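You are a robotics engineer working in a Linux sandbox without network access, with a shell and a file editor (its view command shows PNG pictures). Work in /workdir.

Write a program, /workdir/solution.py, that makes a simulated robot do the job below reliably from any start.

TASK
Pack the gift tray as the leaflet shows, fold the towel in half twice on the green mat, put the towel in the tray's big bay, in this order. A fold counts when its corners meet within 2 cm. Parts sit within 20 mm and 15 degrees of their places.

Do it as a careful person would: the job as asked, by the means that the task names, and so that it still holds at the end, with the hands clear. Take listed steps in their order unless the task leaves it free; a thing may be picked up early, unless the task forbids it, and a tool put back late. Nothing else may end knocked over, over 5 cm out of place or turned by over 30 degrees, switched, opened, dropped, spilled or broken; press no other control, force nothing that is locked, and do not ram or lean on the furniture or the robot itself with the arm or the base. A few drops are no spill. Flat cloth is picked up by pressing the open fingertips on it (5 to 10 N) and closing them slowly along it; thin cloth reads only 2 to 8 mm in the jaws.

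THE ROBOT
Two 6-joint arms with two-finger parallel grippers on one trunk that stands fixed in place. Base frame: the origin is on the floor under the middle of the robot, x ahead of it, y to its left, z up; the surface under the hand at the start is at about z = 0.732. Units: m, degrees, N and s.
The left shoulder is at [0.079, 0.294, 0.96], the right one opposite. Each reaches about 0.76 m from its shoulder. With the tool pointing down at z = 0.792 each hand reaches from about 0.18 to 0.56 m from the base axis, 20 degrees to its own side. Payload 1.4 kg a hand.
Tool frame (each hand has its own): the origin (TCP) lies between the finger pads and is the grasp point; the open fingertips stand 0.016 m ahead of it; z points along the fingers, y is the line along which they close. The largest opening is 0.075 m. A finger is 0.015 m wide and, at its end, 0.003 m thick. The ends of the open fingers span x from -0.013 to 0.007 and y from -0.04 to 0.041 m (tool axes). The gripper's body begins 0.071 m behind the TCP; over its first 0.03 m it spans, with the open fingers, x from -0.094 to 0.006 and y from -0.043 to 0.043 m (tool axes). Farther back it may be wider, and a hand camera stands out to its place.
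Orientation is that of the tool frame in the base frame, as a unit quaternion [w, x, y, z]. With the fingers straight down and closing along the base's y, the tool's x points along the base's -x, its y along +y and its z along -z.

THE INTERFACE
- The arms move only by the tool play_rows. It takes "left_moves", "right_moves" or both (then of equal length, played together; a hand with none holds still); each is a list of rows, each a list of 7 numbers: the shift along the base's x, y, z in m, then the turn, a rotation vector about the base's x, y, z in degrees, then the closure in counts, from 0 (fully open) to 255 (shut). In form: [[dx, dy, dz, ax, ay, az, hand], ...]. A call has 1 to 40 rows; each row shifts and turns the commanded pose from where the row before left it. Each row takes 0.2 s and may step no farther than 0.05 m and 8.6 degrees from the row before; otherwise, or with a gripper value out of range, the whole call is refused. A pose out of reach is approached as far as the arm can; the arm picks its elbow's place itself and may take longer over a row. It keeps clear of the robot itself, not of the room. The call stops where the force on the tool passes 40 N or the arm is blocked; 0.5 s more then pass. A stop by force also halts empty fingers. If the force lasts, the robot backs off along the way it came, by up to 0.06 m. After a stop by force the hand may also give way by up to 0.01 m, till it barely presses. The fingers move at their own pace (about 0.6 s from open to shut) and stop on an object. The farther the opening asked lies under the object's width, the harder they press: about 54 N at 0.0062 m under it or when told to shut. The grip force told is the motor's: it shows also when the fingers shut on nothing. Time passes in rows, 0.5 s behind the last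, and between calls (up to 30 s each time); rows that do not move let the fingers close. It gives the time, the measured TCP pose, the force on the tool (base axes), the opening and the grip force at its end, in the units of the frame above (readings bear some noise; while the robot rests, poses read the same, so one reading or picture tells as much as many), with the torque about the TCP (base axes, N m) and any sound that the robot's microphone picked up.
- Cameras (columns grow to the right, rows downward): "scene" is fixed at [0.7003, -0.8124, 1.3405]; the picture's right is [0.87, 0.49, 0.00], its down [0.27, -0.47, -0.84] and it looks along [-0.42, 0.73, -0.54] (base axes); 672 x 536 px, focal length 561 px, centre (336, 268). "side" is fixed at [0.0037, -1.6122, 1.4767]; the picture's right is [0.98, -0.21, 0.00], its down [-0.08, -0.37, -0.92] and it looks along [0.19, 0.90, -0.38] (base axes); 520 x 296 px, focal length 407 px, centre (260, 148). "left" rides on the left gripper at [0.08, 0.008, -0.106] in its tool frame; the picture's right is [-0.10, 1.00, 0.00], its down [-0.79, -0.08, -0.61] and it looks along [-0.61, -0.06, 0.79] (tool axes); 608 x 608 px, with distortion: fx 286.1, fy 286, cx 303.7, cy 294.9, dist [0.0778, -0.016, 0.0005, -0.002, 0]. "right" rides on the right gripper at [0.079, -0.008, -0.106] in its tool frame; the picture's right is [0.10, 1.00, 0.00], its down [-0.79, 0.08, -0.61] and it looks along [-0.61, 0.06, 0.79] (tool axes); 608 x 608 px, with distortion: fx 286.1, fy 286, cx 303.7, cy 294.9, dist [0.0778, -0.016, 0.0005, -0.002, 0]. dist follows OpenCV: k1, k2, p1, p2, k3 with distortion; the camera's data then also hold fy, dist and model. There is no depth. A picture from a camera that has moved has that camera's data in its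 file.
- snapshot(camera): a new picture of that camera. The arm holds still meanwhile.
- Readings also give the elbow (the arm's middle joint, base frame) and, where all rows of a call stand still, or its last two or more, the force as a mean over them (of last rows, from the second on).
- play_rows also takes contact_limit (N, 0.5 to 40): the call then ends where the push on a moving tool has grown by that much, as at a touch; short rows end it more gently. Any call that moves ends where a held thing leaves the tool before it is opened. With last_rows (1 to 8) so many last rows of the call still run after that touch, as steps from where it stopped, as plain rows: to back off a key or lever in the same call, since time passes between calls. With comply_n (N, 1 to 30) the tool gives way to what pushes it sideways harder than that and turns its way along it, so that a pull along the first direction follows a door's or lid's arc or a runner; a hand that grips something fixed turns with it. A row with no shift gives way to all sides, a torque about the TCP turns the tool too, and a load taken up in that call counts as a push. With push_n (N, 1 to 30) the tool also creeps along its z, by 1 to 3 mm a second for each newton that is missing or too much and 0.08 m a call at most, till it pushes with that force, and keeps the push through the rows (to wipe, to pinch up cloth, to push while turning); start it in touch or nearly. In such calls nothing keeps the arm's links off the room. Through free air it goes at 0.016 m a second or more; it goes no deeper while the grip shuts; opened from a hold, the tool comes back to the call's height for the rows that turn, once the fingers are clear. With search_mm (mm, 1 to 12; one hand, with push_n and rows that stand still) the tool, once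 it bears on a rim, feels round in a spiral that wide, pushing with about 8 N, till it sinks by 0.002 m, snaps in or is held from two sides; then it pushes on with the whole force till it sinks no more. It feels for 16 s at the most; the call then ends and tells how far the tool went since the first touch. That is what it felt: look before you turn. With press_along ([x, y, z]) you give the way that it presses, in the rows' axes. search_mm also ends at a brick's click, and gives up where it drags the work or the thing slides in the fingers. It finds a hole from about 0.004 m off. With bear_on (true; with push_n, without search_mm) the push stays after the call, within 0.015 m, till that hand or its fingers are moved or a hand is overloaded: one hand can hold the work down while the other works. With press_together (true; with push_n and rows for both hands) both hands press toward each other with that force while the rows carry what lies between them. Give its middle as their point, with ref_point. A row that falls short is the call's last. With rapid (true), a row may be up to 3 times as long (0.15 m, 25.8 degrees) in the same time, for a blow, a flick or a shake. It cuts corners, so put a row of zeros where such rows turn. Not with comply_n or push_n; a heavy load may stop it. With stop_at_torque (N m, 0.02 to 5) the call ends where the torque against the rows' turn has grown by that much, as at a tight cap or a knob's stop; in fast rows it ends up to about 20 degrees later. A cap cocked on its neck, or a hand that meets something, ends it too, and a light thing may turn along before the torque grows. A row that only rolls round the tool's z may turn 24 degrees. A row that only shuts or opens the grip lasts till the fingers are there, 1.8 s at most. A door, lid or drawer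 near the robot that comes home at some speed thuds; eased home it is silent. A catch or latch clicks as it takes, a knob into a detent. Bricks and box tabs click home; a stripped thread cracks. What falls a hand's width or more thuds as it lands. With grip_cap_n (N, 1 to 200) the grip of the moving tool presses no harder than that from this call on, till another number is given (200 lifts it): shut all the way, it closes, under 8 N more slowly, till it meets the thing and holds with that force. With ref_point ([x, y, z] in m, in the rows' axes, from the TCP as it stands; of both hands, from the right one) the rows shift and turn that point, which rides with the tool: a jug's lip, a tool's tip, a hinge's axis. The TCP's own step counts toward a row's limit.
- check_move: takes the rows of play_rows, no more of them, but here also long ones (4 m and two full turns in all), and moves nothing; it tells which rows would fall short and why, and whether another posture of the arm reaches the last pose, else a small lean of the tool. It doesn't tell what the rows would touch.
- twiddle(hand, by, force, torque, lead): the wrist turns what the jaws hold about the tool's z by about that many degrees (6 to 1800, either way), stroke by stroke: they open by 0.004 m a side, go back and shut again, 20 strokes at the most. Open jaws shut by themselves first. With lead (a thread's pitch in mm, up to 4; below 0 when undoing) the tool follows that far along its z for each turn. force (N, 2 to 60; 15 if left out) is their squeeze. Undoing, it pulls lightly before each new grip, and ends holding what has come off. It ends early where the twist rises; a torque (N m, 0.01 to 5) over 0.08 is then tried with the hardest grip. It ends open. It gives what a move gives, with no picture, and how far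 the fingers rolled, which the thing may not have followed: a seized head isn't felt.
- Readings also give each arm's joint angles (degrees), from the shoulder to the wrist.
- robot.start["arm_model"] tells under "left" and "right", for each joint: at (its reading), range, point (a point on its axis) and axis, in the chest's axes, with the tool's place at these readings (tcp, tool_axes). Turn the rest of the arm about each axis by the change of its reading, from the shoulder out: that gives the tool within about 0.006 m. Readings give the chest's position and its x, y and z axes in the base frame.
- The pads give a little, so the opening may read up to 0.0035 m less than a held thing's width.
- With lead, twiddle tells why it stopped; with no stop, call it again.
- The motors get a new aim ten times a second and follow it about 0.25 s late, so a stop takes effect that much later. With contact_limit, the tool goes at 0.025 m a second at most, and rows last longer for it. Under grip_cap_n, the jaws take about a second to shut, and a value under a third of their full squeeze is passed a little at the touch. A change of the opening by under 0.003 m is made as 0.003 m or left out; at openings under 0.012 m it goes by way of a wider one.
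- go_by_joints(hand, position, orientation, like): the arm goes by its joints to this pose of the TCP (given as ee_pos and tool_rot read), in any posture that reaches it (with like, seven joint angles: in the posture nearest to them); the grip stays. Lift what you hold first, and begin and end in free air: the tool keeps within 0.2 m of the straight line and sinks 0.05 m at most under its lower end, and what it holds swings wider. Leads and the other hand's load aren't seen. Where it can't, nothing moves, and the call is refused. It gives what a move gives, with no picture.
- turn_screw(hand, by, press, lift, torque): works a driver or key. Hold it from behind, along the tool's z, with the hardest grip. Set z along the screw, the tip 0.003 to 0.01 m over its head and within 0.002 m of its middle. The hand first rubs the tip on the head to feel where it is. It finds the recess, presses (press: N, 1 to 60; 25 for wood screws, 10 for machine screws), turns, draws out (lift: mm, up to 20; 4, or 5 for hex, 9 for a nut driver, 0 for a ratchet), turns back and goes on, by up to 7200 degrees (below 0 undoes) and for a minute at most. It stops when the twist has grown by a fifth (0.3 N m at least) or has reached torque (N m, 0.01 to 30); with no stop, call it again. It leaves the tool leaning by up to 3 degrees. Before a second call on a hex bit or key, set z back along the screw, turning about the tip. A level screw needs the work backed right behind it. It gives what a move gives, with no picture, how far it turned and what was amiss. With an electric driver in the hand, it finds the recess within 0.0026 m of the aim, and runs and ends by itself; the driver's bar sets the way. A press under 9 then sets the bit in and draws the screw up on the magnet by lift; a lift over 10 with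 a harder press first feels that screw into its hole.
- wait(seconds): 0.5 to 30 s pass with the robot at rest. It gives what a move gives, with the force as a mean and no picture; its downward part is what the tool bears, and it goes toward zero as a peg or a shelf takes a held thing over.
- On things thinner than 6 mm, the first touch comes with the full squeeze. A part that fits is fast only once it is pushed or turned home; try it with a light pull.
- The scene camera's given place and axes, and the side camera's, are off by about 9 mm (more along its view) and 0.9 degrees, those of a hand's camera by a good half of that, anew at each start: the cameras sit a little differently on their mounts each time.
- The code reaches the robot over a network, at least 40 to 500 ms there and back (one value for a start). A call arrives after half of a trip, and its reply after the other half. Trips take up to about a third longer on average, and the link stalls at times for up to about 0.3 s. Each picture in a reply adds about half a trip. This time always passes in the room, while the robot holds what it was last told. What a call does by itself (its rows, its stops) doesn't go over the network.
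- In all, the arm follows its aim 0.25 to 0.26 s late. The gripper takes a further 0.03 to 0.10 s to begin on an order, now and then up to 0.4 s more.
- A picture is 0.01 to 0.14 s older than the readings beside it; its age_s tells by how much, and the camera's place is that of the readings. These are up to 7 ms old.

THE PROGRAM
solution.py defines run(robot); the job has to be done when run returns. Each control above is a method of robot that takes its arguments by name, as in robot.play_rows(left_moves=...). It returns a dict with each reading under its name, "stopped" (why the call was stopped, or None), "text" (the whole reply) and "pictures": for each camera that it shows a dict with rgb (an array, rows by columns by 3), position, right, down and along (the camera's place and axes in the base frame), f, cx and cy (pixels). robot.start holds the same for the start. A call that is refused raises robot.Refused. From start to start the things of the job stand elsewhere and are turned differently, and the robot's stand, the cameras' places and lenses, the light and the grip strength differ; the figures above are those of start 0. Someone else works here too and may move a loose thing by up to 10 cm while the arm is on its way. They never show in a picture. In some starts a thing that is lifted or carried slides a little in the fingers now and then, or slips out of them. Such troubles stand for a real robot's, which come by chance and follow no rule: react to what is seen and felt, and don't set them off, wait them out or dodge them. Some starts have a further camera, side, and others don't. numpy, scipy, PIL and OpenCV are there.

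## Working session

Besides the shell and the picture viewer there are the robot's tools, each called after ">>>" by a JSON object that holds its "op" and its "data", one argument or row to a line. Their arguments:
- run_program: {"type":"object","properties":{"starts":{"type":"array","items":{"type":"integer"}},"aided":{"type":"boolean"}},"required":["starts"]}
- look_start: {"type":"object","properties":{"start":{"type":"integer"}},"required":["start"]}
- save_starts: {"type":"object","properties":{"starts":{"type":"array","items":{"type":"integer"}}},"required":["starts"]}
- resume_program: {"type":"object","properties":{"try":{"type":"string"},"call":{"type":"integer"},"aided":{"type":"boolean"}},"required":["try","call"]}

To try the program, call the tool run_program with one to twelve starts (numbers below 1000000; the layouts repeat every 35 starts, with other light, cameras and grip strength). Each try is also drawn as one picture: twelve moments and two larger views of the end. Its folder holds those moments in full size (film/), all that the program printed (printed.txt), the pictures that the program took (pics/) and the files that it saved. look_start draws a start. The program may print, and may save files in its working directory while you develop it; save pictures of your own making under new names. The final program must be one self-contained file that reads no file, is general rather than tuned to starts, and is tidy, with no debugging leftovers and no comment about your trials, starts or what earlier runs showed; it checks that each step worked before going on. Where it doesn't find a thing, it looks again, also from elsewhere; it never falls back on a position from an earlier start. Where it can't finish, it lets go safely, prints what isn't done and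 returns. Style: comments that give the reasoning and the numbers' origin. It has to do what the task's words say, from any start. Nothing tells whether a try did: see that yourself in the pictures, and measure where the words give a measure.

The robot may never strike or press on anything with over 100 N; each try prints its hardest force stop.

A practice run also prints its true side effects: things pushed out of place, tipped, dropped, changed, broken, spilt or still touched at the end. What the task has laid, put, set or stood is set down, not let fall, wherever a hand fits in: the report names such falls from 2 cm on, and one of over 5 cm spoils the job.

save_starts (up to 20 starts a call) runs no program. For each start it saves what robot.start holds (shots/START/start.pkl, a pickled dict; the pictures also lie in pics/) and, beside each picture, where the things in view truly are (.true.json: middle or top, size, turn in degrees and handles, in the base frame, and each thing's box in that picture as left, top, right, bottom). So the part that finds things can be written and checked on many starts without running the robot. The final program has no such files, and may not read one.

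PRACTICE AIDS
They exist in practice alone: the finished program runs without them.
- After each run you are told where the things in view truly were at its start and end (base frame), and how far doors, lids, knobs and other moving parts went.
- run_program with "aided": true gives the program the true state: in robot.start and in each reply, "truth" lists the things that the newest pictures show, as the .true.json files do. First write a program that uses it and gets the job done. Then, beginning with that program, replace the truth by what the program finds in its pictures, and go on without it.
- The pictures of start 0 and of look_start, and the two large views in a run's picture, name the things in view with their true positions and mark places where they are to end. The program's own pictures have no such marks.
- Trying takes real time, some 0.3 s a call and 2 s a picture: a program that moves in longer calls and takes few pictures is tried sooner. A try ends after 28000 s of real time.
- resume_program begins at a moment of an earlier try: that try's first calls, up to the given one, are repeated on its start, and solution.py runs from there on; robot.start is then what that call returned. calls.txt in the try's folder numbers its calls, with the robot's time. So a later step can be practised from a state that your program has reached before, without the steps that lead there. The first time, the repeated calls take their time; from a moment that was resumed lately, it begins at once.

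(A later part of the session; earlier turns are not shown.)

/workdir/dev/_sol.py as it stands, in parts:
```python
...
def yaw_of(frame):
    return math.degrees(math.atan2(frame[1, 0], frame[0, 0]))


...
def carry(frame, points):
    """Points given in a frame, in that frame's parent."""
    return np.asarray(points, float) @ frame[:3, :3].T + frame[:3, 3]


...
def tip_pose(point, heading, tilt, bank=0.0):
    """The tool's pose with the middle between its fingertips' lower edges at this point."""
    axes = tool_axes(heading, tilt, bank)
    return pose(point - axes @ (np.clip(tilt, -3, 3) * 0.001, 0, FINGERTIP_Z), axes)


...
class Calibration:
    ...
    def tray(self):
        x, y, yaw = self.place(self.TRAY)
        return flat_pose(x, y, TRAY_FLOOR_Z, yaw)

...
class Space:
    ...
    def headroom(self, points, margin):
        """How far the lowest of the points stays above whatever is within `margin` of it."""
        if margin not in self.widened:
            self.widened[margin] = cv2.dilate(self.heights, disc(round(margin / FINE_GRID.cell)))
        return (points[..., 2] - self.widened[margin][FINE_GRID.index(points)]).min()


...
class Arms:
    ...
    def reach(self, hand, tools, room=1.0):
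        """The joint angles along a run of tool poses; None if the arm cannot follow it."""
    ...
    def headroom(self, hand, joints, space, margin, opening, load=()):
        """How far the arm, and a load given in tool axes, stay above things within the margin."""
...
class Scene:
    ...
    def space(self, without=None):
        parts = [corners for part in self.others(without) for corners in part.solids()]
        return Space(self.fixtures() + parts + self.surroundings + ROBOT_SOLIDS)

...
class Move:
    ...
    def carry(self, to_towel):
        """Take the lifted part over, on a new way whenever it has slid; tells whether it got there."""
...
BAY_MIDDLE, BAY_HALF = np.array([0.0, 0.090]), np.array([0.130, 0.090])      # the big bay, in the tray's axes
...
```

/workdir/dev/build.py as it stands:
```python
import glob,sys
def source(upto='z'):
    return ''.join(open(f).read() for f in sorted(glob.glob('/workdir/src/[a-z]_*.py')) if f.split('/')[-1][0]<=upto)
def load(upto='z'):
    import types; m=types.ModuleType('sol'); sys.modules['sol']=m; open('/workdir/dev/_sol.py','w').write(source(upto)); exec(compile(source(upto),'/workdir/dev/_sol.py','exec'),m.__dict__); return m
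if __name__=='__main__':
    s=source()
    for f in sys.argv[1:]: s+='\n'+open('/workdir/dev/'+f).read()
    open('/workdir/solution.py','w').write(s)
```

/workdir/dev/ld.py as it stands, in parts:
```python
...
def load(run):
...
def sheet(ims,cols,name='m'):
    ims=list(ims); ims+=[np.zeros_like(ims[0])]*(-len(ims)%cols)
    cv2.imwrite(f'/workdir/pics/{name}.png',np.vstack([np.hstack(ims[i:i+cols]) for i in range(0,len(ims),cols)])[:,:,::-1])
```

```bash
cd /workdir; cat src/h_scene.py; cat src/d_space.py
```

```text
# ---------------------------------------------------------------------------------------------
# Keeping track of the parts
# ---------------------------------------------------------------------------------------------

Match = collections.namedtuple("Match", "score pose quality seen")
# How far (m, degrees) a part may plausibly be from where it is expected, along and about x, y, z.
STANDING = (0.02, 0.02, 0, 0, 0, 20)
LEANING = (0.02, 0.02, 0.01, 15, 15, 20)
IN_JAWS = (0.008, 0.001, 0.008, 1.5, 8, 1.5)      # in tool axes: it slides and turns between the pads
GOOD_MATCH = 0.2         # mean evidence under a silhouette: about 0.3 to 1 on the part, under 0 beside it
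SAFE_Z = 0.835           # with the TCP this high, the fingertips clear the tallest part
SIGHT_LINE = rot_y(-15)[:, 2]       # in tool axes: from the camera, well clear of the fingertips


class Scene:
    """Where things are, and how to look at them."""

    def __init__(self, arms):
        self.arms = arms
        self.parts = make_parts()
        self.surroundings, self.stripes = [], []

    def fixtures(self):
        calibration = self.arms.calibration
        solids = [carry(calibration.tray, corners) for corners in TRAY_SOLIDS]
        solids.append(carry(calibration.mat, box_corners((*-MAT_HALF, -0.002), (*MAT_HALF, 0))))
        solids.append(carry(calibration.mat, box_corners((*-TOWEL_HALF, 0), (*TOWEL_HALF, TOWEL_Z - MAT_Z))))
        return solids

    def others(self, part):
        return [other for other in self.parts if other is not part and other.pose is not None]

    def space(self, without=None):
        parts = [corners for part in self.others(without) for corners in part.solids()]
        return Space(self.fixtures() + parts + self.surroundings + ROBOT_SOLIDS)

    def backdrop(self, without=None):
        """What the cameras see around a part, from back to front."""
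        calibration = self.arms.calibration
        solids = [Solid(carry(calibration.mat, TABLE_CLOUD), "table")]
        solids += [Solid(carry(calibration.mat, MAT_CLOUD), "mat", "cloth")]
        solids += [Solid(points, "mat", "cloth", "stripe") for points in self.stripes]
        solids += [Solid(carry(calibration.tray, cloud), "wood") for cloud in TRAY_CLOUDS]
        solids += [Solid(corners) for corners in self.surroundings[::2]]     # leaflet, neighbours: any colour
        for part in self.others(without):
            solids += [Solid(corners, colour) for corners, (colour, _) in zip(part.solids(), part.pieces)]
        return solids

    def in_tray(self, frame):
        return (np.abs(carry(inverse(self.arms.calibration.tray), frame[:3, 3])[:2]) < TRAY_HALF).all()

    def is_packed(self, part):
        """Within 13 mm and 10 degrees of its place: the task's 20 and 15, less the eyes' error."""
        place = self.arms.calibration.tray @ flat_pose(*part.place, 0, part.turns[0])
        return (part.pose is not None and part.is_near(place, 0.013, 10)
                and abs(part.pose[2, 3] - TRAY_FLOOR_Z) < 0.006)

    def rested(self, part, frame):
        """This pose, lowered or raised till the part stands on what is under its middle."""
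        on_mat = np.abs(carry(inverse(self.arms.calibration.mat) @ frame, part.middle)[:2])
        ground = (TRAY_FLOOR_Z if self.in_tray(frame) else TOWEL_Z if (on_mat < TOWEL_HALF).all()
                  else MAT_Z if (on_mat < MAT_HALF).all() else TABLE_Z)
        return shifted(frame, (ground - carry(frame, part.corners)[:, 2].min()) * UP)

    # ---- Taking pictures

    def go(self, hand, joints, opening=OPEN):
        """Take one hand to these joint angles, the other having got out of its way."""
        space = self.space()
        for other in HANDS:
            if other != hand:
                self.arms.travel(other, PARKED[other], space)
        self.arms.travel(hand, joints, space, opening)

    def look(self, hand):
        """A picture. It refines the calibration and shows whether the tray has been moved."""
        calibration, view = self.arms.calibration, self.arms.picture(hand)
        if tray_misfit(view, calibration.place(Calibration.TRAY)) > 0.15:
            self.follow_tray(view)
        calibration.refine([view], (3, 2, 1, 1))
        return view

    def follow_tray(self, view):
        """Find the tray anew, if this view leaves no doubt where it is; what is in it goes along."""
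        calibration = self.arms.calibration
        before, packed = calibration.tray, [part for part in self.others(None) if self.in_tray(part.pose)]
        trial = copy.deepcopy(calibration)
        trial.reset(Calibration.TRAY, rough_tray([view]), np.diag([20, 20, 4]) ** 2)
        trial.refine([view], COARSE_TO_FINE)
        if tray_misfit(view, trial.place(Calibration.TRAY)) < 0.05 and gap(before, trial.tray)[0] < 0.12:
            calibration.state, calibration.covariance = trial.state, trial.covariance
            for part in packed:
                part.pose = calibration.tray @ inverse(before) @ part.pose

    def look_at(self, target, distance=0.24, unlike=None, steep=False):
        """A picture of a point from well above it; if asked, from straight above or unlike a given view."""
        arms, space, options = self.arms, self.space(), []
        for hand, heading, tilt, extra in itertools.product(HANDS, range(0, 360, 20), (-15, 0, 15, 30), (0, 0.08)):
            axes = tool_axes(heading, tilt)
            ray = axes @ SIGHT_LINE
            tool = pose(target - (distance + extra) * ray - axes @ nominal_mount(hand)[:3, 3], axes)
            joints = arms.calibration.rough_joints(hand, tool)
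            if joint_room(joints) > 4 and tool[2, 3] > SAFE_Z:
                cost = 20 / joint_room(joints) + (joints[5] / 70) ** 2 + ((tilt - 5) / 25) ** 2
                cost += np.abs(joints - arms.joints[hand]).max() / 100 + 40 * extra
                cost += 10 * steep * np.linalg.norm(ray[:2])
                if unlike is not None:
                    cost -= 8 * min(np.linalg.norm(ray - unit(target - unlike.camera[:3, 3])), 0.8)
                options.append((cost, hand, joints, target - np.linspace(0.1, distance)[:, None] * ray))
        for _, hand, joints, sight in sorted(options, key=lambda option: option[0]):
            if (space.headroom(sight, 0.0) > 0 and arms.headroom(hand, joints, space, 0.015, OPEN) > 0.015
                    and arms.route(hand, joints, space, OPEN) is not None):
                self.go(hand, joints)
                return self.look(hand)
        return None

    # ---- Finding parts in them

    def match(self, part, frame, views, solids, spreads=STANDING, axes=np.eye(3)):
        """The pose near this one that fits the views best, and how well it does."""
        for _ in range(3):
            screens = [facing_screen(view, part, frame, solids) for view in views]
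            before, (frame, score) = frame, polish(part, frame, screens, axes, spreads)
            if part.round:      # a turn about its own axis cannot be seen
                frame = frame @ flat_pose(0, 0, 0, -yaw_of(inverse(before) @ frame))
            if gap(before, frame)[0] < 0.008:
                break
        areas = np.array([screen.areas(part, frame) for screen in screens]) + 1e-9
        return Match(score, frame, score / areas[:, 0].sum(), (areas[:, 0] / areas[:, 1]).max())

    def in_jaws(self, part, held, squeeze, view):
        """The pose in the tool frame of a part that was held like this, squeezed to this share."""
        squeezed, solids = view.tool @ np.diag([1, squeeze, 1, 1]) @ held, self.backdrop(part)
        match, sunk = (self.match(part, shifted(squeezed, -depth * UP), [view], solids, IN_JAWS, view.tool[:3, :3])
                       for depth in (0.0, 0.016))
        # Having slid far down is the less likely, so it has to fit better by a fifth.
        screen, depth = facing_screen(view, part, squeezed, solids), carry(squeezed - sunk.pose, part.middle)[2]
        if depth > 0.012 and screen.score(part, sunk.pose) > 1.2 * abs(screen.score(part, match.pose)):
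            match = sunk
        elif match.quality < 0.45:      # too little of it shows to tell
            return held
        return inverse(view.tool) @ match.pose @ np.linalg.inv(squeezed) @ view.tool @ held

    def match_anyhow(self, part, views, spot, solids, attitudes):
        """The best match near a spot, with the part turned in any way about the vertical."""
        matches = []
        for attitude, first in itertools.product(attitudes, (0, 180)):      # heel and toe look much alike
            turns = [rot_z(first + yaw) @ attitude for yaw in range(0, 180, 10)]
            frames = [self.rested(part, pose(spot - turn @ part.middle, turn)) for turn in turns]
            best = sweep(part, views, frames, solids)
            matches.append(self.match(part, self.rested(part, best), views, solids))
        # Fallen over is the less likely, so it has to fit better by a twentieth.
        return max(matches, key=lambda match: match.score * (1.05 if match.pose[2, 2] > 0.9 else 1))

    def find(self, part, views, around, reach, attitudes=(np.eye(3),)):
        """The best match within reach of a point; None if there is no good one."""
        solids, matches = self.backdrop(part), []
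        middle = np.r_[around[:2], TABLE_Z + part.middle[2]]
        for spot in likely_spots(part, views, middle, reach, solids)[:3]:
            near = [view for view in sorted(views, key=lambda view: -view.shows(spot))[:4] if view.shows(spot)]
            if near:
                matches.append(self.match_anyhow(part, near, spot, solids, attitudes))
        matches = [match for match in matches if match.quality > GOOD_MATCH and match.seen > 0.4]
        return max(matches, key=lambda match: match.quality, default=None)

    def examine(self, part, spot, view):
        """Add a view of a spot from another side; tells whether the part is there, however it lies."""
        views = [view, self.look_at(spot, unlike=view) or view]
        flat = self.find(part, views, spot, 0.04, [np.eye(3)] + part.topples)
        if flat:
            part.pose = self.flat_or_leaning(part, flat, views)
        return bool(flat)

    def flat_or_leaning(self, part, flat, views):
        """Two views tell whether a part that matches lying flat does so, or leans on something."""
        leaning = self.match(part, flat.pose, views, self.backdrop(part), LEANING)
        raised = carry(leaning.pose, part.middle)[2] - carry(flat.pose, part.middle)[2]
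        return leaning.pose if raised > 0.004 and leaning.score > 1.03 * flat.score else flat.pose

    def inspect(self, part, view):
        """Add a view from another side to see how a part has come to rest."""
        views = [view, self.look_at(carry(part.pose, part.middle), unlike=view) or view]
        part.pose = self.flat_or_leaning(part, self.match(part, part.pose, views, self.backdrop(part)), views)

    def search(self, part):
        """Look for a part in more and more places, beginning where it was last."""
        calibration = self.arms.calibration
        for hand in HANDS:      # nothing low may move while it is not known where the part is
            if self.arms.tool(hand)[2, 3] < SAFE_Z - 0.01:
                self.arms.rise(hand, SAFE_Z - self.arms.tool(hand)[2, 3])
        spots = [carry(calibration.mat, (x, y, 0.015))
                 for y in (0.41, 0.27, 0.08, -0.12, -0.33, -0.52) for x in (-0.08, 0.08, 0.24 if y > 0.2 else 0)]
        if part.hint is not None:
            spots.sort(key=lambda spot: np.linalg.norm(spot - part.hint))
            spots.insert(0, np.r_[part.hint[:2], spots[0][2]])
        for spot in spots:
            view = self.look_at(spot, 0.28)
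            match = view and self.find(part, [view], spot, 0.16, [np.eye(3)] + part.topples)
            spot = match and carry(match.pose, part.middle)
            if match and self.examine(part, spot, view if view.shows(spot) > 3.5 else self.look_at(spot) or view):
                if part.hint is not None and np.linalg.norm(carry(part.pose, part.middle) - part.hint) < 0.01:
                    part.false_alarms += 1
                return
        raise Trouble(f"the {part.name} was not found")

    def recheck(self, part, view):
        """Update a part from a close view. Tells whether it and its neighbours are still there."""
        match = self.match(part, part.pose, [view], self.backdrop(part))
        if match.quality < GOOD_MATCH or gap(part.pose, match.pose)[0] > 0.015:
            part.lose()
            return False
        part.pose = match.pose
        for other in self.others(part):
            middle = carry(other.pose, other.middle)
            if other.false_alarms < 2 and view.shows(middle) > 3 and gap(other.pose, part.pose)[0] < 0.2:
                match = self.match(other, other.pose, [view], self.backdrop(other))
                if match.seen > 0.6 and (match.quality < GOOD_MATCH or gap(other.pose, match.pose)[0] > 0.015):
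                    other.lose()
                    return False
        return True

    def tell_slides_apart(self, views):
        """Read LEFT and RIGHT on the heels, from nearer if need be, and name the slides by that."""
        slides, lead = self.parts[:2], 0.0
        for attempt in range(3):
            for slide, sign in zip(slides, (1, -1)):
                heel = carry(slide.pose, WORD_MIDDLE)
                if attempt:
                    views = [self.look_at(heel, 0.2, views[-1] if attempt > 1 else None) or views[-1]]
                # A word that is there correlates by 0.45 to 0.9, anything else by 0.33 at most.
                scores = [read_heel(view, slide.pose) for view in views if view.shows(heel)]
                lead += sum(sign * (left - right) for left, right in scores if max(left, right) > 0.45)
            if abs(lead) > 0.4:
                break
        if abs(lead) < 0.2:
            raise Trouble("the left slide cannot be told from the right one")
        if lead < 0:
            slides[0].pose, slides[1].pose = slides[1].pose, slides[0].pose

    def explore(self):
        """Calibrate, and find everything. The parts are expected to the left of the mat."""
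        views = survey(self.arms)
        calibration = self.arms.calibration
        self.surroundings = find_surroundings(views, calibration)
        self.stripes = find_stripes(views, calibration)
        for part in sorted(self.parts, key=lambda part: -part.radius):      # large ones hide small ones
            match = self.find(part, views, carry(calibration.mat, (0.08, 0.28, 0)), 0.28)
            if match and match.quality > 0.55:
                part.pose = match.pose
            else:
                part.hint = match and carry(match.pose, part.middle)
                self.search(part)
        self.tell_slides_apart(views)


# ---------------------------------------------------------------------------------------------
# Free space
# ---------------------------------------------------------------------------------------------

# The gripper's body and its camera (tool axes), each with 3 mm to spare.
GRIPPER_POINTS = np.vstack([box_surface((-0.097, -0.046, -0.104), (0.009, 0.046, -0.055), 0.018),
                            box_surface((0.065, -0.026, -0.131), (0.105, 0.026, -0.093), 0.014)])
# The wrist's motors and the links are 34 mm in radius at most; balls of 44 mm stand in for them.
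LINK_BALL = 0.044 * unit(box_surface((-1, -1, -1), (1, 1, 1), 1.5))


@functools.lru_cache(maxsize=None)
def hand_points(opening):
    """Points on the fingers and the gripper, in the tool frame."""
    levels = np.arange(FINGERTIP_Z, -0.072, -0.003)
    points = [GRIPPER_POINTS]
    for side in (-1, 1):
        corners = finger_points(opening, side).reshape(len(FINGER_Z), -1)
        corners = np.array([np.interp(-levels, -FINGER_Z, column) for column in corners.T])
        corners = corners.T.reshape(-1, 4, 3)
        points += [corners.reshape(-1, 3), corners[::2, :2].mean(1), corners[::2, 2:].mean(1)]
    return np.vstack(points)


def link_points(hand, joints):
    """Points around the forearm and the wrist."""
    tool, points, axes = arm_chain(hand, joints)
    elbow, pitch, wrist = points[2:5]
    outward = -MIRROR[hand] * axes[4]       # the fifth joint's housing juts out this way
    centres = [elbow + (pitch - elbow) * share for share in (0, 0.25, 0.5, 0.75)]
    centres += [pitch + 0.012 * axes[3], pitch - 0.012 * axes[3], wrist,
                wrist + 0.04 * tool[:3, 2], wrist + 0.075 * outward]
    return (np.array(centres)[:, None] + LINK_BALL).reshape(-1, 3)


FINE_GRID = Grid((0.1, -0.8), (0.9, 0.75), 0.001)
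# The platform on which the arms stand, and their feet, as far as the robot keeps clear of them.
ROBOT_SOLIDS = [box_corners((0.0, -0.43, 0.79), (0.165, 0.43, 0.85)),
                box_corners((0.0, 0.24, 0.85), (0.135, 0.36, 1.0)),
                box_corners((0.0, -0.36, 0.85), (0.135, -0.24, 1.0))]
# The tray's floor, its four walls and its two dividers (mm, from the middle of its floor).
TRAY_SOLIDS = [box_corners(low, high) * 1e-3 for low, high in (
    ((-135, -185, -5), (135, 185, 0)),
    ((-135, -185, 0), (-130, 185, 31)), ((130, -185, 0), (135, 185, 31)),
    ((-135, -185, 0), (135, -180, 31)), ((-135, 180, 0), (135, 185, 31)),
    ((-135, -4.5, 0), (135, 0, 31)), ((70, -185, 0), (74, 0, 31)))]
# Another job's things, up to 62 mm high, lie from 5 cm to the right of the tray on.
NEIGHBOURS = box_corners((-0.2, -0.6, 0), (0.2, -0.235, 0.065))
TOWEL_HALF = np.array([0.131, 0.191])
TOWEL_Z = 0.7365


class Space:
    """The room as a map of heights, with convex solids standing in it."""

    def __init__(self, solids):
        self.heights = np.full(FINE_GRID.shape, TABLE_Z, np.float32)
        for corners in solids:
            low, high = FINE_GRID.index(corners.min(0)), FINE_GRID.index(corners.max(0))
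            window = np.s_[low[0]:high[0] + 1, low[1]:high[1] + 1]
            cells = FINE_GRID.points[window]
            covered = np.zeros(cells.shape[:2], np.uint8)
            fill_hull(covered, (corners[:, :2] - cells[0, 0])[:, ::-1] / FINE_GRID.cell, 1)
            faces = spatial.ConvexHull(corners).equations
            faces = faces[faces[:, 2] > 0.1]
            tops = (-(cells @ faces[:, :2].T + faces[:, 3]) / faces[:, 2]).min(-1)
            self.heights[window] = np.maximum(self.heights[window], covered * tops)
        self.widened = {}

    def headroom(self, points, margin):
        """How far the lowest of the points stays above whatever is within `margin` of it."""
        if margin not in self.widened:
            self.widened[margin] = cv2.dilate(self.heights, disc(round(margin / FINE_GRID.cell)))
        return (points[..., 2] - self.widened[margin][FINE_GRID.index(points)]).min()
```

```bash
cd /workdir; ls runs/035_start56; cat dev/spy.py | head -60; grep -n "hanging_pose" runs/035_start56/out.txt runs/03[1-4]*/out.txt | grep -E "start(21|56)" | cut -c1-200; sed -n 1,25p dev/t_plan.py
```

```text
calls.txt
ck_34.pkl
film
film.png
log.pkl
out.txt
pics
printed.txt
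rec.pkl
solution.py
# ---- logs what the program believes against the truth (if aided)
def part_truth(tap,arms,part,like=None):
    n=NAMES[['left slide','right slide','soap','brush','bottle'].index(part.name)]; t=tap.T.get(n)
    if t is None or 'green mat' not in tap.T: return None,{}
    F=gauge(arms,tap.T)@flat_pose(*t['centre'][:2],t['foot_top_z'][0],t['yaw']+(90 if 'slide' in n else 0))
    if like is not None:
        F=min((F@flat_pose(0,0,0,u-part.turns[0]) for u in (part.turns if len(part.turns)<4 else range(360))),key=lambda f:gap(f,like)[1])
    return F,t
def show(F): return 'None' if F is None else '(%.0f,%.0f,%.0f|%.0f t%.0f)'%(*F[:3,3]*1e3,yaw_of(F),np.degrees(np.arccos(np.clip(F[2,2],-1,1))))
def perr(sc,part,P):
    if P is None: return 'LOST'
    F,t=part_truth(sc.arms.robot,sc.arms,part,P)
    if F is None: return show(P)
    e=(carry(P,part.middle)-carry(gauge(sc.arms,sc.arms.robot.T),t['centre']))*1e3
    return '%s err %s yaw %.0f truetilt %d'%(show(P),e.round().astype(int),yaw_of(inverse(F)@P),t['tilt'])
def spy(cls,name,after):
    f=getattr(cls,name)
    def g(self,*a,**k):
        t=time.process_time(); r=f(self,*a,**k); after(self,a,r,time.process_time()-t); return r
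    setattr(cls,name,g)
def _mark(sc,part,kind,prior):
    sc.arms.robot.log[-1].update(part=part.name,kind=kind,prior=prior,state=sc.arms.calibration.state.copy())
_last={}
spy(Scene,'match',lambda s,a,r,t:_last.__setitem__(a[0].name,r))
spy(Scene,'look',lambda s,a,r,t:s.arms.robot.log[-1].update(camera=r.camera,tool=r.tool,state=s.arms.calibration.state.copy(),poses={p.name:p.pose for p in s.parts}))
spy(Scene,'recheck',lambda s,a,r,t:(_mark(s,a[0],'rest',a[0].pose),out('RECHECK',a[0].name,r,perr(s,a[0],a[0].pose),'q%.2f s%.2f'%_last[a[0].name][2:],[(p.name,'q%.2f s%.2f'%_last[p.name][2:]) for p in s.parts if p.pose is None] or '')))
spy(Scene,'search',lambda s,a,r,t:out('SEARCHED',a[0].name,perr(s,a[0],a[0].pose),'%.0fs'%t))
spy(Scene,'examine',lambda s,a,r,t:out('EXAMINED',a[0].name,r,a[1].round(3)))
spy(Scene,"inspect",lambda s,a,r,t:out("INSPECTED",a[0].name,perr(s,a[0],a[0].pose),s.is_packed(a[0])))
spy(Scene,"follow_tray",lambda s,a,r,t:out("!TRAY",show(s.arms.calibration.tray)))
spy(Planner,"tug",lambda s,a,r,t:out("TUG",s.part.name,r and (r[0],r[2])))
spy(Scene,'explore',lambda s,a,r,t:[out('FOUND',p.name,perr(s,p,p.pose)) for p in s.parts]+[out('explore %.0fs'%t)])
def _slid(m,a,r,t):
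    P=m.arms.tool(m.hand)@m.held; _mark(m.scene,m.part,'held',P); q=_last[m.part.name]
    out('SLID' if r else 'INHAND',m.part.name,perr(m.scene,m.part,P),'q%.2f s%.2f'%q[2:],'w',m.arms.opening[m.hand])
spy(Move,'has_slid',_slid)
for _n in ('approach','close','carry','lower','deliver'): spy(Move,_n,lambda m,a,r,t,_n=_n:r or out('FAILED',_n,m.part.name))
spy(Part,'lose',lambda p,a,r,t:out('LOSE',p.name,p.hint.round(3)))
def _plan(P,a,pl,t):
    part=P.part
    if not pl: return out('PLAN NONE',part.name)
    g=part.grips[pl.grip]; T=part.pose@g
    out('PLAN',part.name,pl.hand,'c%.1f'%pl.cost,'tilt%d'%np.degrees(np.arcsin(-T[2,0])),'pin',((g[:3,3]+g[:3,:3]@PINCH)*1e3).round(),'hd%d'%np.degrees(np.arctan2(-g[0,1],g[1,1])),'w%d o%d'%(part.width(pl.grip)*1e3,pl.opening*1e3),'goal',show(pl.goal),'%.1fs'%t)
spy(Planner,'next_move',_plan)
def report(tap,sc):
    tap.snapshot('scene')
    for p in sc.parts:
        F,t=part_truth(tap,sc.arms,p)
        if F is not None: F=inverse(sc.arms.calibration.tray)@F; print(p.name,((F[:2,3]-p.place)*1e3).round(),round(yaw_of(F)),end='; ')
runs/035_start56/out.txt:157:    over, touching, laid = (self.hanging_pose(carry(tray, point), yaw_of(tray) + 90, lean) for *point, lean in way)
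runs/035_start56/out.txt:160:    over, touching, laid = (self.hanging_pose(carry(tray, point), yaw_of(tray) + 90, lean) for *point, lean in way)
runs/035_start56/out.txt:165:  File "solution.py", line 2425, in hanging_pose
runs/032_start21/out.txt:494:hanging_pose  [-92.2, -332.0, 203.3] z [-0.    0.09 -1.  ] y [-1.   -0.01  0.  ] 
runs/032_start21/out.txt:495:hanging_pose  [-92.2, -332.0, 148.3] z [-0.    0.09 -1.  ] y [-1.   -0.01  0.  ] 
runs/032_start21/out.txt:496:hanging_pose  [32.8, -350.6, 31.0] z [-0.17 -0.   -0.98] y [-0.98 -0.01  0.17] 
runs/032_start21/out.txt:498:hanging_pose  [-53.3, -109.6, 75.3] z [ 0.09  0.   -1.  ] y [-0.04  1.    0.  ] 
runs/032_start21/out.txt:499:hanging_pose  [-53.3, -109.6, 205.3] z [ 0.08  0.09 -0.99] y [-0.05  1.    0.09] 
from ld import *
import json,glob,sys
def truth(s):
    T={}
    for k in (s,s+35):
        for f in glob.glob(f'../shots/{k}/pics/*.true.json'):
            for t in json.load(open(f))['things']: T[t['name']]=t
    return T
def setup(s):
    T=truth(s); arms=Arms(FakeRobot(pickle.load(open(f'../shots/{s}/start.pkl','rb')))); m=T['green mat']['top']; c=arms.calibration
    c.state[48:]=[m[0]*1e3,m[1]*1e3,0,m[0]*1e3,m[1]*1e3-425,0]; sc=Scene(arms)
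    L=T.get('leaflet',dict(centre=[m[0]+.33,m[1]-.15],yaw=-90))
    sc.surroundings=[carry(flat_pose(*L['centre'][:2],TABLE_Z,L['yaw']+90),LEAFLET),carry(c.mat,box_corners((-.6,.508,0),(.7,.9,1))),carry(c.tray,NEIGHBOURS)]
    for p,n in zip(sc.parts,NAMES): t=T[n]; p.pose=flat_pose(*t['centre'][:2],t['foot_top_z'][0],t['yaw']+(90 if 'slide' in n else 0))
    return sc
def desc(p,pl):
    g=p.grips[pl.grip]; tilt=np.degrees(np.arcsin(-(p.pose@g)[2,0])); pin=(g[:3,3]+g[:3,:3]@PINCH)*1e3
    return '%s c%.1f t%d h%d pin(%d,%d,%d) w%d o%d%s'%(pl.hand[0],pl.cost,tilt,round(np.degrees(np.arctan2(-g[0,1],g[1,1]))),*pin.round(),p.width(pl.grip)*1e3,pl.opening*1e3,' SKEW' if p.holds[pl.grip]!=pl.grip else '')
def why(sc,p):
    P=Planner(sc,p); st=P.strain('left',p.pose[None],p.grips)[0]; gs=np.flatnonzero(np.isfinite(st)); n=[]
    for sp in (Space([]),Space(sc.surroundings+ROBOT_SOLIDS),P.space): P.space=sp; n.append(sum(bool(P.approach('left',g)) for g in gs))
    return f'({p.pose[0,3]:.3f},{p.pose[1,3]:.3f},{yaw_of(p.pose):.0f}) r={np.linalg.norm(p.pose[:2,3]-ARM_BASE["left"][:2]):.3f} ik {len(gs)} table/walls/all {n}'
if __name__=='__main__':
  for s in map(int,sys.argv[1:]):
    sc=setup(s); t=time.time(); L=[]
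```

```bash
cd /workdir/dev; cat aid.py | head -70; cat > t_h1.py <<'E'
from ld import *
import glob,sys,io
class U(pickle.Unpickler):
    def find_class(s,m,n):
        import sol
        return getattr(sol,n) if hasattr(sol,n) and not m.startswith(('numpy','collections','builtins','scipy')) else super().find_class(m,n)
d=U(open('../runs/035_start56/ck_34.pkl','rb')).load()
print(type(d), d if not hasattr(d,'scene') else '')
E
python3 t_h1.py | cut -c1-300
```

```text
# ---- development harness (never part of the final program)
import pickle, time, traceback
np.set_printoptions(linewidth=220,suppress=True,precision=4)
def out(*a):
    with open('out.txt','a') as f: print(*a,file=f)
class Tap:
    """logs calls and keeps pictures"""
    def __init__(s,robot):
        s.robot=robot; s.start=robot.start; s.Refused=robot.Refused; s.log=[]; s.last=robot.start; s.T={}; s.n=0; s.t0=time.time(); s.note(robot.start)
    def note(s,r):
        T=r.get('truth') or []; T=T['things'] if isinstance(T,dict) else T
        for t in T: s.T[t['name']]=t
        return T
    def play_rows(s,**k):
        t=time.time(); r=s.robot.play_rows(**k); s.last=r; s.n+=1
        hs=[h for h in HANDS if h+'_moves' in k]
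        out('#%d t%.1f (%.0f+%.1f)'%(s.n,r['t'],t-s.t0,time.time()-t),len(k[hs[0]+'_moves']),{a:b for a,b in k.items() if 'moves' not in a} or '',*[x for h in hs for x in (h[0],r[h+'_ee_pos'],np.delete(r[h+'_joint angles'],2).round().astype(int),'F',r[h+'_contact_force'],'w',r[h+'_gripper_width'],r[h+'_grasp_force'])],r['stopped'] or '', [l for l in r['text'].split('\n') if 'sound' in l.lower() or 'heard' in l.lower()] or '')
        return r
    def snapshot(s,camera):
        t=time.time(); r=s.robot.snapshot(camera=camera); s.n+=1; T=s.note(r)
        s.log.append(dict(n=s.n,cam=camera,pic=dict(r['pictures'][camera]),truth=T,read={k:v for k,v in s.last.items() if k not in('pictures','truth','text')}))
        out('#%d snap'%s.n,camera,'idx',len(s.log)-1,'(%.1f)'%(time.time()-t))
        return r
    def save(s,**extra):
        pickle.dump(dict(log=s.log,T=s.T,**extra),open('log.pkl','wb'))
_pic=Arms.picture
def _picture(self,hand):
    v=_pic(self,hand); self.robot.log[-1].update(joints=v.joints,slack=v.slack,opening=v.opening,view=None); return v
Arms.picture=_picture
def gauge(arms,T):
    m=T['green mat']; return arms.calibration.mat@inverse(flat_pose(*m['top'][:2],MAT_Z,wrap(m['yaw']+90,180)))
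NAMES=['blue left-foot slide','blue right-foot slide','soap bar','nail brush','bubble bath']
real_run=run
def run(robot):
    tap=Tap(robot); arms=Arms(tap)
    try: arms=experiment(tap,arms) or arms
    except Exception: out(traceback.format_exc()); print(traceback.format_exc().strip().split("\n")[-1])
    tap.save(state=arms.calibration.state,cov=arms.calibration.covariance,gains=arms.gains)
def checkpoint(tap,obj):
    class P(pickle.Pickler):
        def persistent_id(s,o):
            if o is tap: return 'tap'
            if isinstance(o,type) and o.__name__ in globals() and globals()[o.__name__] is o: return 'cls:'+o.__name__
    with open('ck_%d.pkl'%tap.n,'wb') as f: P(f).dump((obj,tap.T))
    out('CHECKPOINT',tap.n)
def restore(tap,run,n):
    class U(pickle.Unpickler):
        def persistent_load(s,p): return tap if p=='tap' else globals()[p[4:]]
    obj,T=U(open(f'/workdir/runs/{run}/ck_{n}.pkl','rb')).load(); tap.T={**T,**tap.T}; tap.n=n; return objTraceback (most recent call last):
  File "/workdir/dev/t_h1.py", line 7, in <module>
    d=U(open('../runs/035_start56/ck_34.pkl','rb')).load()
_pickle.UnpicklingError: A load persistent id instruction was encountered, but no persistent_load function was specified.
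```

```bash
cd /workdir; cat src/f_survey.py
```

```text
# ---------------------------------------------------------------------------------------------
# Getting to know the workplace
# ---------------------------------------------------------------------------------------------

MAT_COLOUR = np.array([77.0, 111.0, 88.0])     # the mat in white light: every camera's reference
COARSE_TO_FINE = (30, 30, 20, 15, 10, 6, 4, 3, 2, 1.5, 1, 1, 1)
LEAFLET_HALF = np.array([0.0965, 0.210])      # its footprint; it leans back and is 0.265 high
LEAFLET = np.array([(x, y, z) for y in (-0.222, 0.222)       # with 12 mm to spare all round
                    for x, z in ((-0.114, 0), (0.0, 0.275), (0.04, 0.275), (0.109, 0))])


def look_around(arms, places):
    views = []
    for hand in HANDS:
        for place in places[hand]:
            if arms.follow({hand: joint_line(arms.joints[hand], posture(hand, *place))}):
                raise Trouble(f"the {hand} arm was stopped while looking around")
            views.append(arms.picture(hand))
        arms.follow({hand: joint_line(arms.joints[hand], PARKED[hand])})
    return views


def calibrate(arms, views):
    """Calibrate from scratch on these views; tells whether mat and tray were found and fit."""
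    calibration = arms.calibration = Calibration()
    for hand in HANDS:
        own = [view for view in views if view.hand == hand]
        green = np.vstack([view.colours[opened(view.green & view.clear, 2)] for view in own])
        if len(green) < 2000:
            return False
        arms.gains[hand] = arms.gains[hand] * MAT_COLOUR / np.median(green, axis=0)
        calibration.set_mount(hand, *fit_mount(hand, own))
        for view in own:
            arms.prepare(view)
    mat = find_rectangle(TABLE_GRID.gather(views, MAT_Z, lambda v: 1.0 * v.green - v.table), MAT_HALF)
    calibration.state[Calibration.MAT] = mat * (1e3, 1e3, 1)
    # The mat alone settles the arms well enough to look for the tray; then both count.
    typical, spread = calibration.state.copy(), calibration.covariance.copy()
    calibration.refine(views, COARSE_TO_FINE, with_tray=False)
    typical[Calibration.TRAY] = calibration.state[Calibration.TRAY] = rough_tray(views)
    calibration.covariance = spread
    return all(map(fits_well, calibration.refine(views, COARSE_TO_FINE[3:], expected=typical)))


def rough_tray(views):
    """The tray is where wood is seen and no view shows the table or the mat."""
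    evidence = TABLE_GRID.gather(views, 0.75, lambda v: 1.0 * v.wood - 5 * opened(v.table | v.green, 2))
    return find_rectangle(evidence, TRAY_HALF) * (1e3, 1e3, 1)


def tray_misfit(view, place):
    """Of the strips along a tray's outline, the share that shows table inside it or wood outside."""
    pixels = np.argwhere(view.clear[::6, ::6]) * 6
    rays = view.rays(pixels[:, ::-1])
    misses = outline_misses(view.camera, rays, place, TRAY_HALF, [TABLE_Z, TRAY_TOP_Z])
    steep = unit(rays) @ view.camera[2, :3] < -0.5
    strips = tuple(pixels[steep & (np.abs(np.abs(misses) - 25) < 15)].T)
    outside = misses[steep & (np.abs(np.abs(misses) - 25) < 15)] > 0
    wrong = np.where(outside, view.wood[strips], (view.table | view.green)[strips])
    return wrong.sum() / (len(wrong) + 100)


def fits_well(misses):
    return len(misses) > 200 and np.median(misses) < 1.2


def find_surroundings(views, calibration):
    """The tall things next to the work, as convex solids: the leaflet, and the wall on the left.

    Both stand where no view shows the table.
    """
    local = TABLE_GRID.local(calibration.mat)
    seen = TABLE_GRID.gather(views, TABLE_Z, lambda view: opened(view.table | view.green, 2)) > 0.5
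    seen |= (np.abs(local) < MAT_HALF).all(-1)
    seen |= (np.abs(TABLE_GRID.local(calibration.tray)) < TRAY_HALF + 0.01).all(-1)
    beyond_mat = (local[..., 0] > MAT_HALF[0]) & (np.abs(local[..., 1]) < 0.6)
    # The leaflet faces the robot. What lies behind its ridge is hidden anyway and tells nothing.
    evidence = np.where(seen, -1.0, beyond_mat & (local[..., 0] < MAT_HALF[0] + LEAFLET_HALF[0] * 2.5))
    x, y, yaw = find_rectangle(evidence, LEAFLET_HALF, np.arange(-30, 31, 1.5))
    leaflet = carry(flat_pose(x, y, TABLE_Z, yaw), LEAFLET)
    # The table ends along the mat's short side, where the share of it seen drops off. A skirting
    # board keeps it 17 mm from the wall.
    ys = local[seen & (np.abs(local[..., 0] - 0.08) < 0.25), 1]
    wall_y = max(np.arange(MAT_HALF[1] + 0.1, 0.8, 0.002),
                 key=lambda y: np.sum(np.sign(y - ys) * np.maximum(1 - np.abs(y - ys) / 0.04, 0)))
    wall = carry(calibration.mat, box_corners((-0.6, wall_y + 0.014, 0), (0.7, wall_y + 0.4, 1)))
    return [leaflet, wall, carry(calibration.tray, NEIGHBOURS)]


def find_stripes(views, calibration):
    """The towel's white stripes, each as the points of a thin solid with 4 mm to spare."""
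    grid = Grid(calibration.mat[:2, 3] - 0.25, calibration.mat[:2, 3] + 0.25, 0.002)
    white = grid.gather(views, TOWEL_Z, lambda view: 1.0 - 2 * (view.green | view.blue | view.table)) > 0
    white &= (np.abs(grid.local(calibration.mat)) < MAT_HALF).all(-1)
    labels, count = ndimage.label(grown(opened(white, 1), 2))
    stripes = [grid.points[labels == k + 1] for k in range(count)]
    return [np.vstack([np.c_[points, np.full(len(points), z)] for z in (MAT_Z, MAT_Z + 0.003)])
            for points in stripes if len(points) > 200]


def survey(arms):
    """Look around and calibrate. Returns the views."""
    arms.follow({"right": joint_line(arms.joints["right"], PARKED["right"])})
    arms.follow({"left": joint_line(arms.joints["left"], PARKED["left"])})
    views = look_around(arms, SURVEY)
    if not calibrate(arms, views):
        # Look again, from a little higher and with the hands turned.
        views = look_around(arms, {hand: [(x, y, z + 0.02, heading - 10, tilt, bank)
                                          for x, y, z, heading, tilt, bank in SURVEY[hand]]
                                   for hand in HANDS})
        if not calibrate(arms, views):
            raise Trouble("the mat and the tray were not found")
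    return views
```

```bash
cd /workdir/dev; cat >> ld.py <<'E'
def ck(run,n=None):
    import glob,sol
    f=f'/workdir/runs/{run}/ck_{n}.pkl' if n else sorted(glob.glob(f'/workdir/runs/{run}/ck_*.pkl'),key=lambda f:int(f.split('_')[-1][:-4]))[-1]
    class U(pickle.Unpickler):
        def persistent_load(s,p): return None if p=='tap' else getattr(sol,p[4:])
    return U(open(f,'rb')).load()
E
cat > t_h1.py <<'E'
from ld import *
T,tr=ck('035_start56'); sc=T.scene; arms=T.arms; T.space=sc.space(); tray=arms.calibration.tray
d=pickle.load(open('../runs/035_start56/log.pkl','rb')); arms.calibration.state=d['state']; tray=arms.calibration.tray
print(tray[:3,3],yaw_of(tray),tr.get('leaflet'),sc.surroundings[0].round(3))
x,y=.0955-.063,.09-.0655+.05
for *p,lean in [(x - 0.125, BAY_MIDDLE[1], 0.2, 0), (x - 0.125, BAY_MIDDLE[1], 0.145, 0), (x, y, 0.028, 12)]:
    print(carry(tray,p))
    for tilt in range(-20,50,10):
        s=''
        for bank in range(-45,46,5):
            tool=tip_pose(carry(tray,p),yaw_of(tray)+90,tilt,bank); j=arms.reach('right',[tool],room=4.)
            s+='   .' if j is None else '%4d'%(1e3*arms.headroom('right',j[0],T.space,.004,.012))
        print('%3d'%tilt,s)
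E
python3 t_h1.py | cut -c1-400
```

```text
[ 0.553  -0.3787  0.735 ] 91.24969675173014 {'name': 'leaflet', 'centre': [0.78, -0.223, 0.863], 'size': [0.42, 0.193, 0.265], 'yaw': -89.0, 'tilt': 0, 'foot_top_z': [0.73, 0.995]} [[ 0.682 -0.445  0.73 ]
 [ 0.796 -0.442  1.005]
 [ 0.836 -0.441  1.005]
 [ 0.905 -0.439  0.73 ]
 [ 0.67  -0.001  0.73 ]
 [ 0.784  0.002  1.005]
 [ 0.824  0.003  1.005]
 [ 0.893  0.005  0.73 ]]
[ 0.4651 -0.4731  0.935 ]
-20    .   .   .   .   .   .   .   .   .   .   .   .   .   .   .   .   .   .   .
-10    .   .   .   .   .   .   .   .   .   .   .   .   .   .   .   .   .   .   .
  0    .   .   .   .   .   .   .   .   .   .   .   .   .   .   .   .   .   .   .
 10    .   .   .   .   .   .   .   .   .   .   .   .   .   .   .   .   .   .   .
 20    .   .   .   .   .   .   .   .   .   .   .   .   .   .   .   .   .   .   .
 30    .   .   .   .   .   .   .   .   .   .   .   .   .   .   .   .   .   .   .
 40    .   .   .   .   .   .   .   .   .   .   .   .   .   .   .   .   .   .   .
[ 0.4651 -0.4731  0.88  ]
-20    .   .   .   .   .   .   .   .   .   .   .   .   .   .   .   .   .   .   .
-10    .   .   .   .   .   .   .   .   .   .   .   .   .   .   .   .   .   .   .
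  0    .   .   .   .   .   .   .   .   .   .   .   .   .   .   .   .   .   .   .
 10    .   .   .   .   .   .   .   .   .   .   .   .   .   .   .   .   .   .   .
 20    .   .   .   .   .   .   .   .   .   .   .   .   .   .   .   .   .   .   .
 30    .   .   .   .   .   .   .   .   .   .   .   .   .   .   .   .   .   .   .
 40    .   .   .   .   .   .   .   .   .   .   .   .   .   .   .   .   .   .   .
[ 0.4778 -0.3478  0.763 ]
-20    .   .   .   .   .   .   .   .   .   .   .   .   .   .   .   .   .   .   .
-10    .   .   .   .   .   .   .   .   .   .   .   .   .   .   .   .   .   .   .
  0    .   .   .   .   .   .   .   .   .   .   .   .   .   .   .   .   .   .   .
 10    .   .   .   .   .   .   .   .   .   .   .   .   .   .   .   .   .   .   .
 20    .   .   .   .   .   .   .   .   .   .   .   .   .   .   .   .   .   .   .
 30    .   .   .   .   .   .   .   .   .   .   .   .   .   .   .   .   .   .   .
 40    .   .   .   .   .   .   .   .   .   .   .   .   .   .   .   .   .   .   .
```

```bash
cd /workdir; grep -n -B3 -A3 "TRAY" runs/035_start56/out.txt | cut -c1-220; grep -c "!TRAY" runs/03*/out.txt runs/02*/out.txt | grep -v ":0"; cat runs/035_start56/printed.txt | head; ls runs/035_start56/film
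```

```text
72-#58 t139.8 (307+9.6) 4  l [0.59, 0.1531, 0.7716] [  8  67  51  47  51 -62] F [10.1, -1.7, -2.2] w 0.0035 49.7 r [0.6049, -0.1659, 0.763] [  6  67  56  36  51 -50] F [-0.7, 0.3, -1.0] w 0.0043 33.5  
73-PINCH 1 [0.0043, 0.0035] {'right': np.float64(38.2), 'left': np.float64(34.6)} corners [[139.6, -184.8], [126.7, 197.0]]
74-#59 snap right idx 21 (4.2)
75:!TRAY (495,-388,735|-90 t0)
76-#60 snap left idx 22 (5.6)
77-#61 t145.7 (327+28.0) 19  l [0.4364, 0.1309, 0.8223] [ 23  27 109  26  74 -69] F [-1.6, 0.0, 0.1] w 0.0032 49.9 r [0.4518, -0.1767, 0.8165] [ 14  29 107  32  68 -88] F [2.2, 2.0, -0.7] w 0.0041 33.2  
78-#62 snap right idx 23 (4.3)
--
97-#81 t188.4 (500+4.7) 20  l [0.2926, 0.3085, 0.9677] [ -2  -3 110  69  90  -3] F [2.4, -1.3, -0.2] w 0.0751 0.1  
98-#82 t193.9 (505+5.8) 23  r [0.4029, -0.1017, 0.8864] [ 42  37  81  68 104 -77] F [-1.4, -2.9, 2.2] w 0.0751 0.1  
99-#83 snap right idx 28 (2.2)
100:!TRAY (505,-385,735|-89 t0)
101-MEASURED 2 [-66. -11.] 3.5 [[-119.2, -213.3], [-140.7, 161.2], [10.4, -192.6], [-15.9, 185.5]]
102-TOWEL m2 [[-112, -202, 3], [-117, -214, 3], [-150, 152, 11], [-128, 176, 3]] c1-c0 [-5, -12] c2-c3 [-22, -24] c2-c0 [-38, 354] c3-c0 [-16, 378]
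103-TOWEL  [[-112, -202, 3], [-117, -214, 3], [-150, 152, 11], [-128, 176, 3]] c1-c0 [-5, -12] c2-c3 [-22, -24] c2-c0 [-38, 354] c3-c0 [-16, 378]
--
135-#111 t270.7 (905+1.7) 3  l [0.2888, 0.31, 0.9713] [ -2  -4 110  69  90  -2] F [3.0, -0.1, 1.6] w 0.0745 0.0  
136-#112 t272.6 (906+2.0) 5  r [0.4065, -0.1454, 0.8814] [ 37  32  91  64 105 -83] F [2.7, 1.6, 0.9] w 0.0751 0.1  
137-#113 snap right idx 34 (1.8)
138:!TRAY (553,-379,735|91 t0)
139-MEASURED 4 [ -58. -114.] 3.2 [[-117.1, -212.2], [-135.6, -33.6], [11.1, -206.3], [-0.7, -18.2]]
140-TOWEL m4 [[-112, -203, 3], [-117, -216, 5], [-122, -202, 15], [-101, -198, 27]] c1-c0 [-5, -13] c2-c3 [-21, -4] c2-c0 [-10, 1] c3-c0 [11, 5]
141-TOWEL  [[-112, -203, 3], [-117, -216, 5], [-122, -202, 15], [-101, -198, 27]] c1-c0 [-5, -13] c2-c3 [-21, -4] c2-c0 [-10, 1] c3-c0 [11, 5]
runs/035_start56/out.txt:3
<run_path>.Trouble: the right hand cannot carry the towel to the tray
00_0s.png
01_19s.png
02_32s.png
03_53s.png
04_88s.png
05_101s.png
06_124s.png
07_146s.png
08_175s.png
09_212s.png
10_241s.png
11_273s.png
```

```bash
cd /workdir/dev; cat > t_h2.py <<'E'
from ld import *
arms,V,d,G=load('035_start56')
print([ (e['n'],[ (t['top'],t['yaw']) if 'top' in t else (t['centre'],t['yaw']) for t in e['truth'] if 'tray' in t['name']]) for e in d['log'] if any('tray' in t['name'] for t in e['truth'])])
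ims=[]
for k in (21,28,34):
    v=V[k]; ims+=[v.rgb.copy()]
for k in (21,28,34):
    v=V[k]; im=np.zeros_like(v.rgb); im[v.table]=(90,90,90); im[v.green]=(0,160,0); im[v.blue]=(0,0,255); im[v.wood]=(220,160,60); im[~v.clear]//=3; ims+=[im]
sheet(ims,3)
E
python3 t_h2.py | cut -c1-900
```

```text
[(4, [([0.495, -0.35, 0.735], -90.0), ([0.495, -0.44, 0.748], -90.0)]), (6, [([0.495, -0.35, 0.735], -90.0), ([0.495, -0.44, 0.748], -90.0)]), (8, [([0.495, -0.35, 0.735], -90.0), ([0.495, -0.44, 0.748], -90.0)]), (10, [([0.495, -0.35, 0.735], -90.0), ([0.495, -0.44, 0.748], -90.0)]), (12, [([0.495, -0.35, 0.735], -90.0), ([0.495, -0.44, 0.748], -90.0)]), (14, [([0.495, -0.35, 0.735], -90.0), ([0.495, -0.44, 0.748], -90.0)]), (16, [([0.495, -0.35, 0.735], -90.0), ([0.495, -0.44, 0.748], -90.0)]), (18, [([0.495, -0.35, 0.735], -90.0), ([0.495, -0.44, 0.748], -90.0)]), (21, [([0.495, -0.35, 0.735], -90.0), ([0.495, -0.44, 0.748], -90.0)]), (23, [([0.495, -0.35, 0.735], -90.0)]), (25, [([0.495, -0.35, 0.735], -90.0), ([0.495, -0.44, 0.748], -90.0)]), (27, [([0.495, -0.35, 0.735], -90.0), ([0.495, -0.44, 0.748], -90.0)]), (29, [([0.495, -0.35, 0.735], -90.0), ([0.495, -0.44, 0.748], -90.0)])
```

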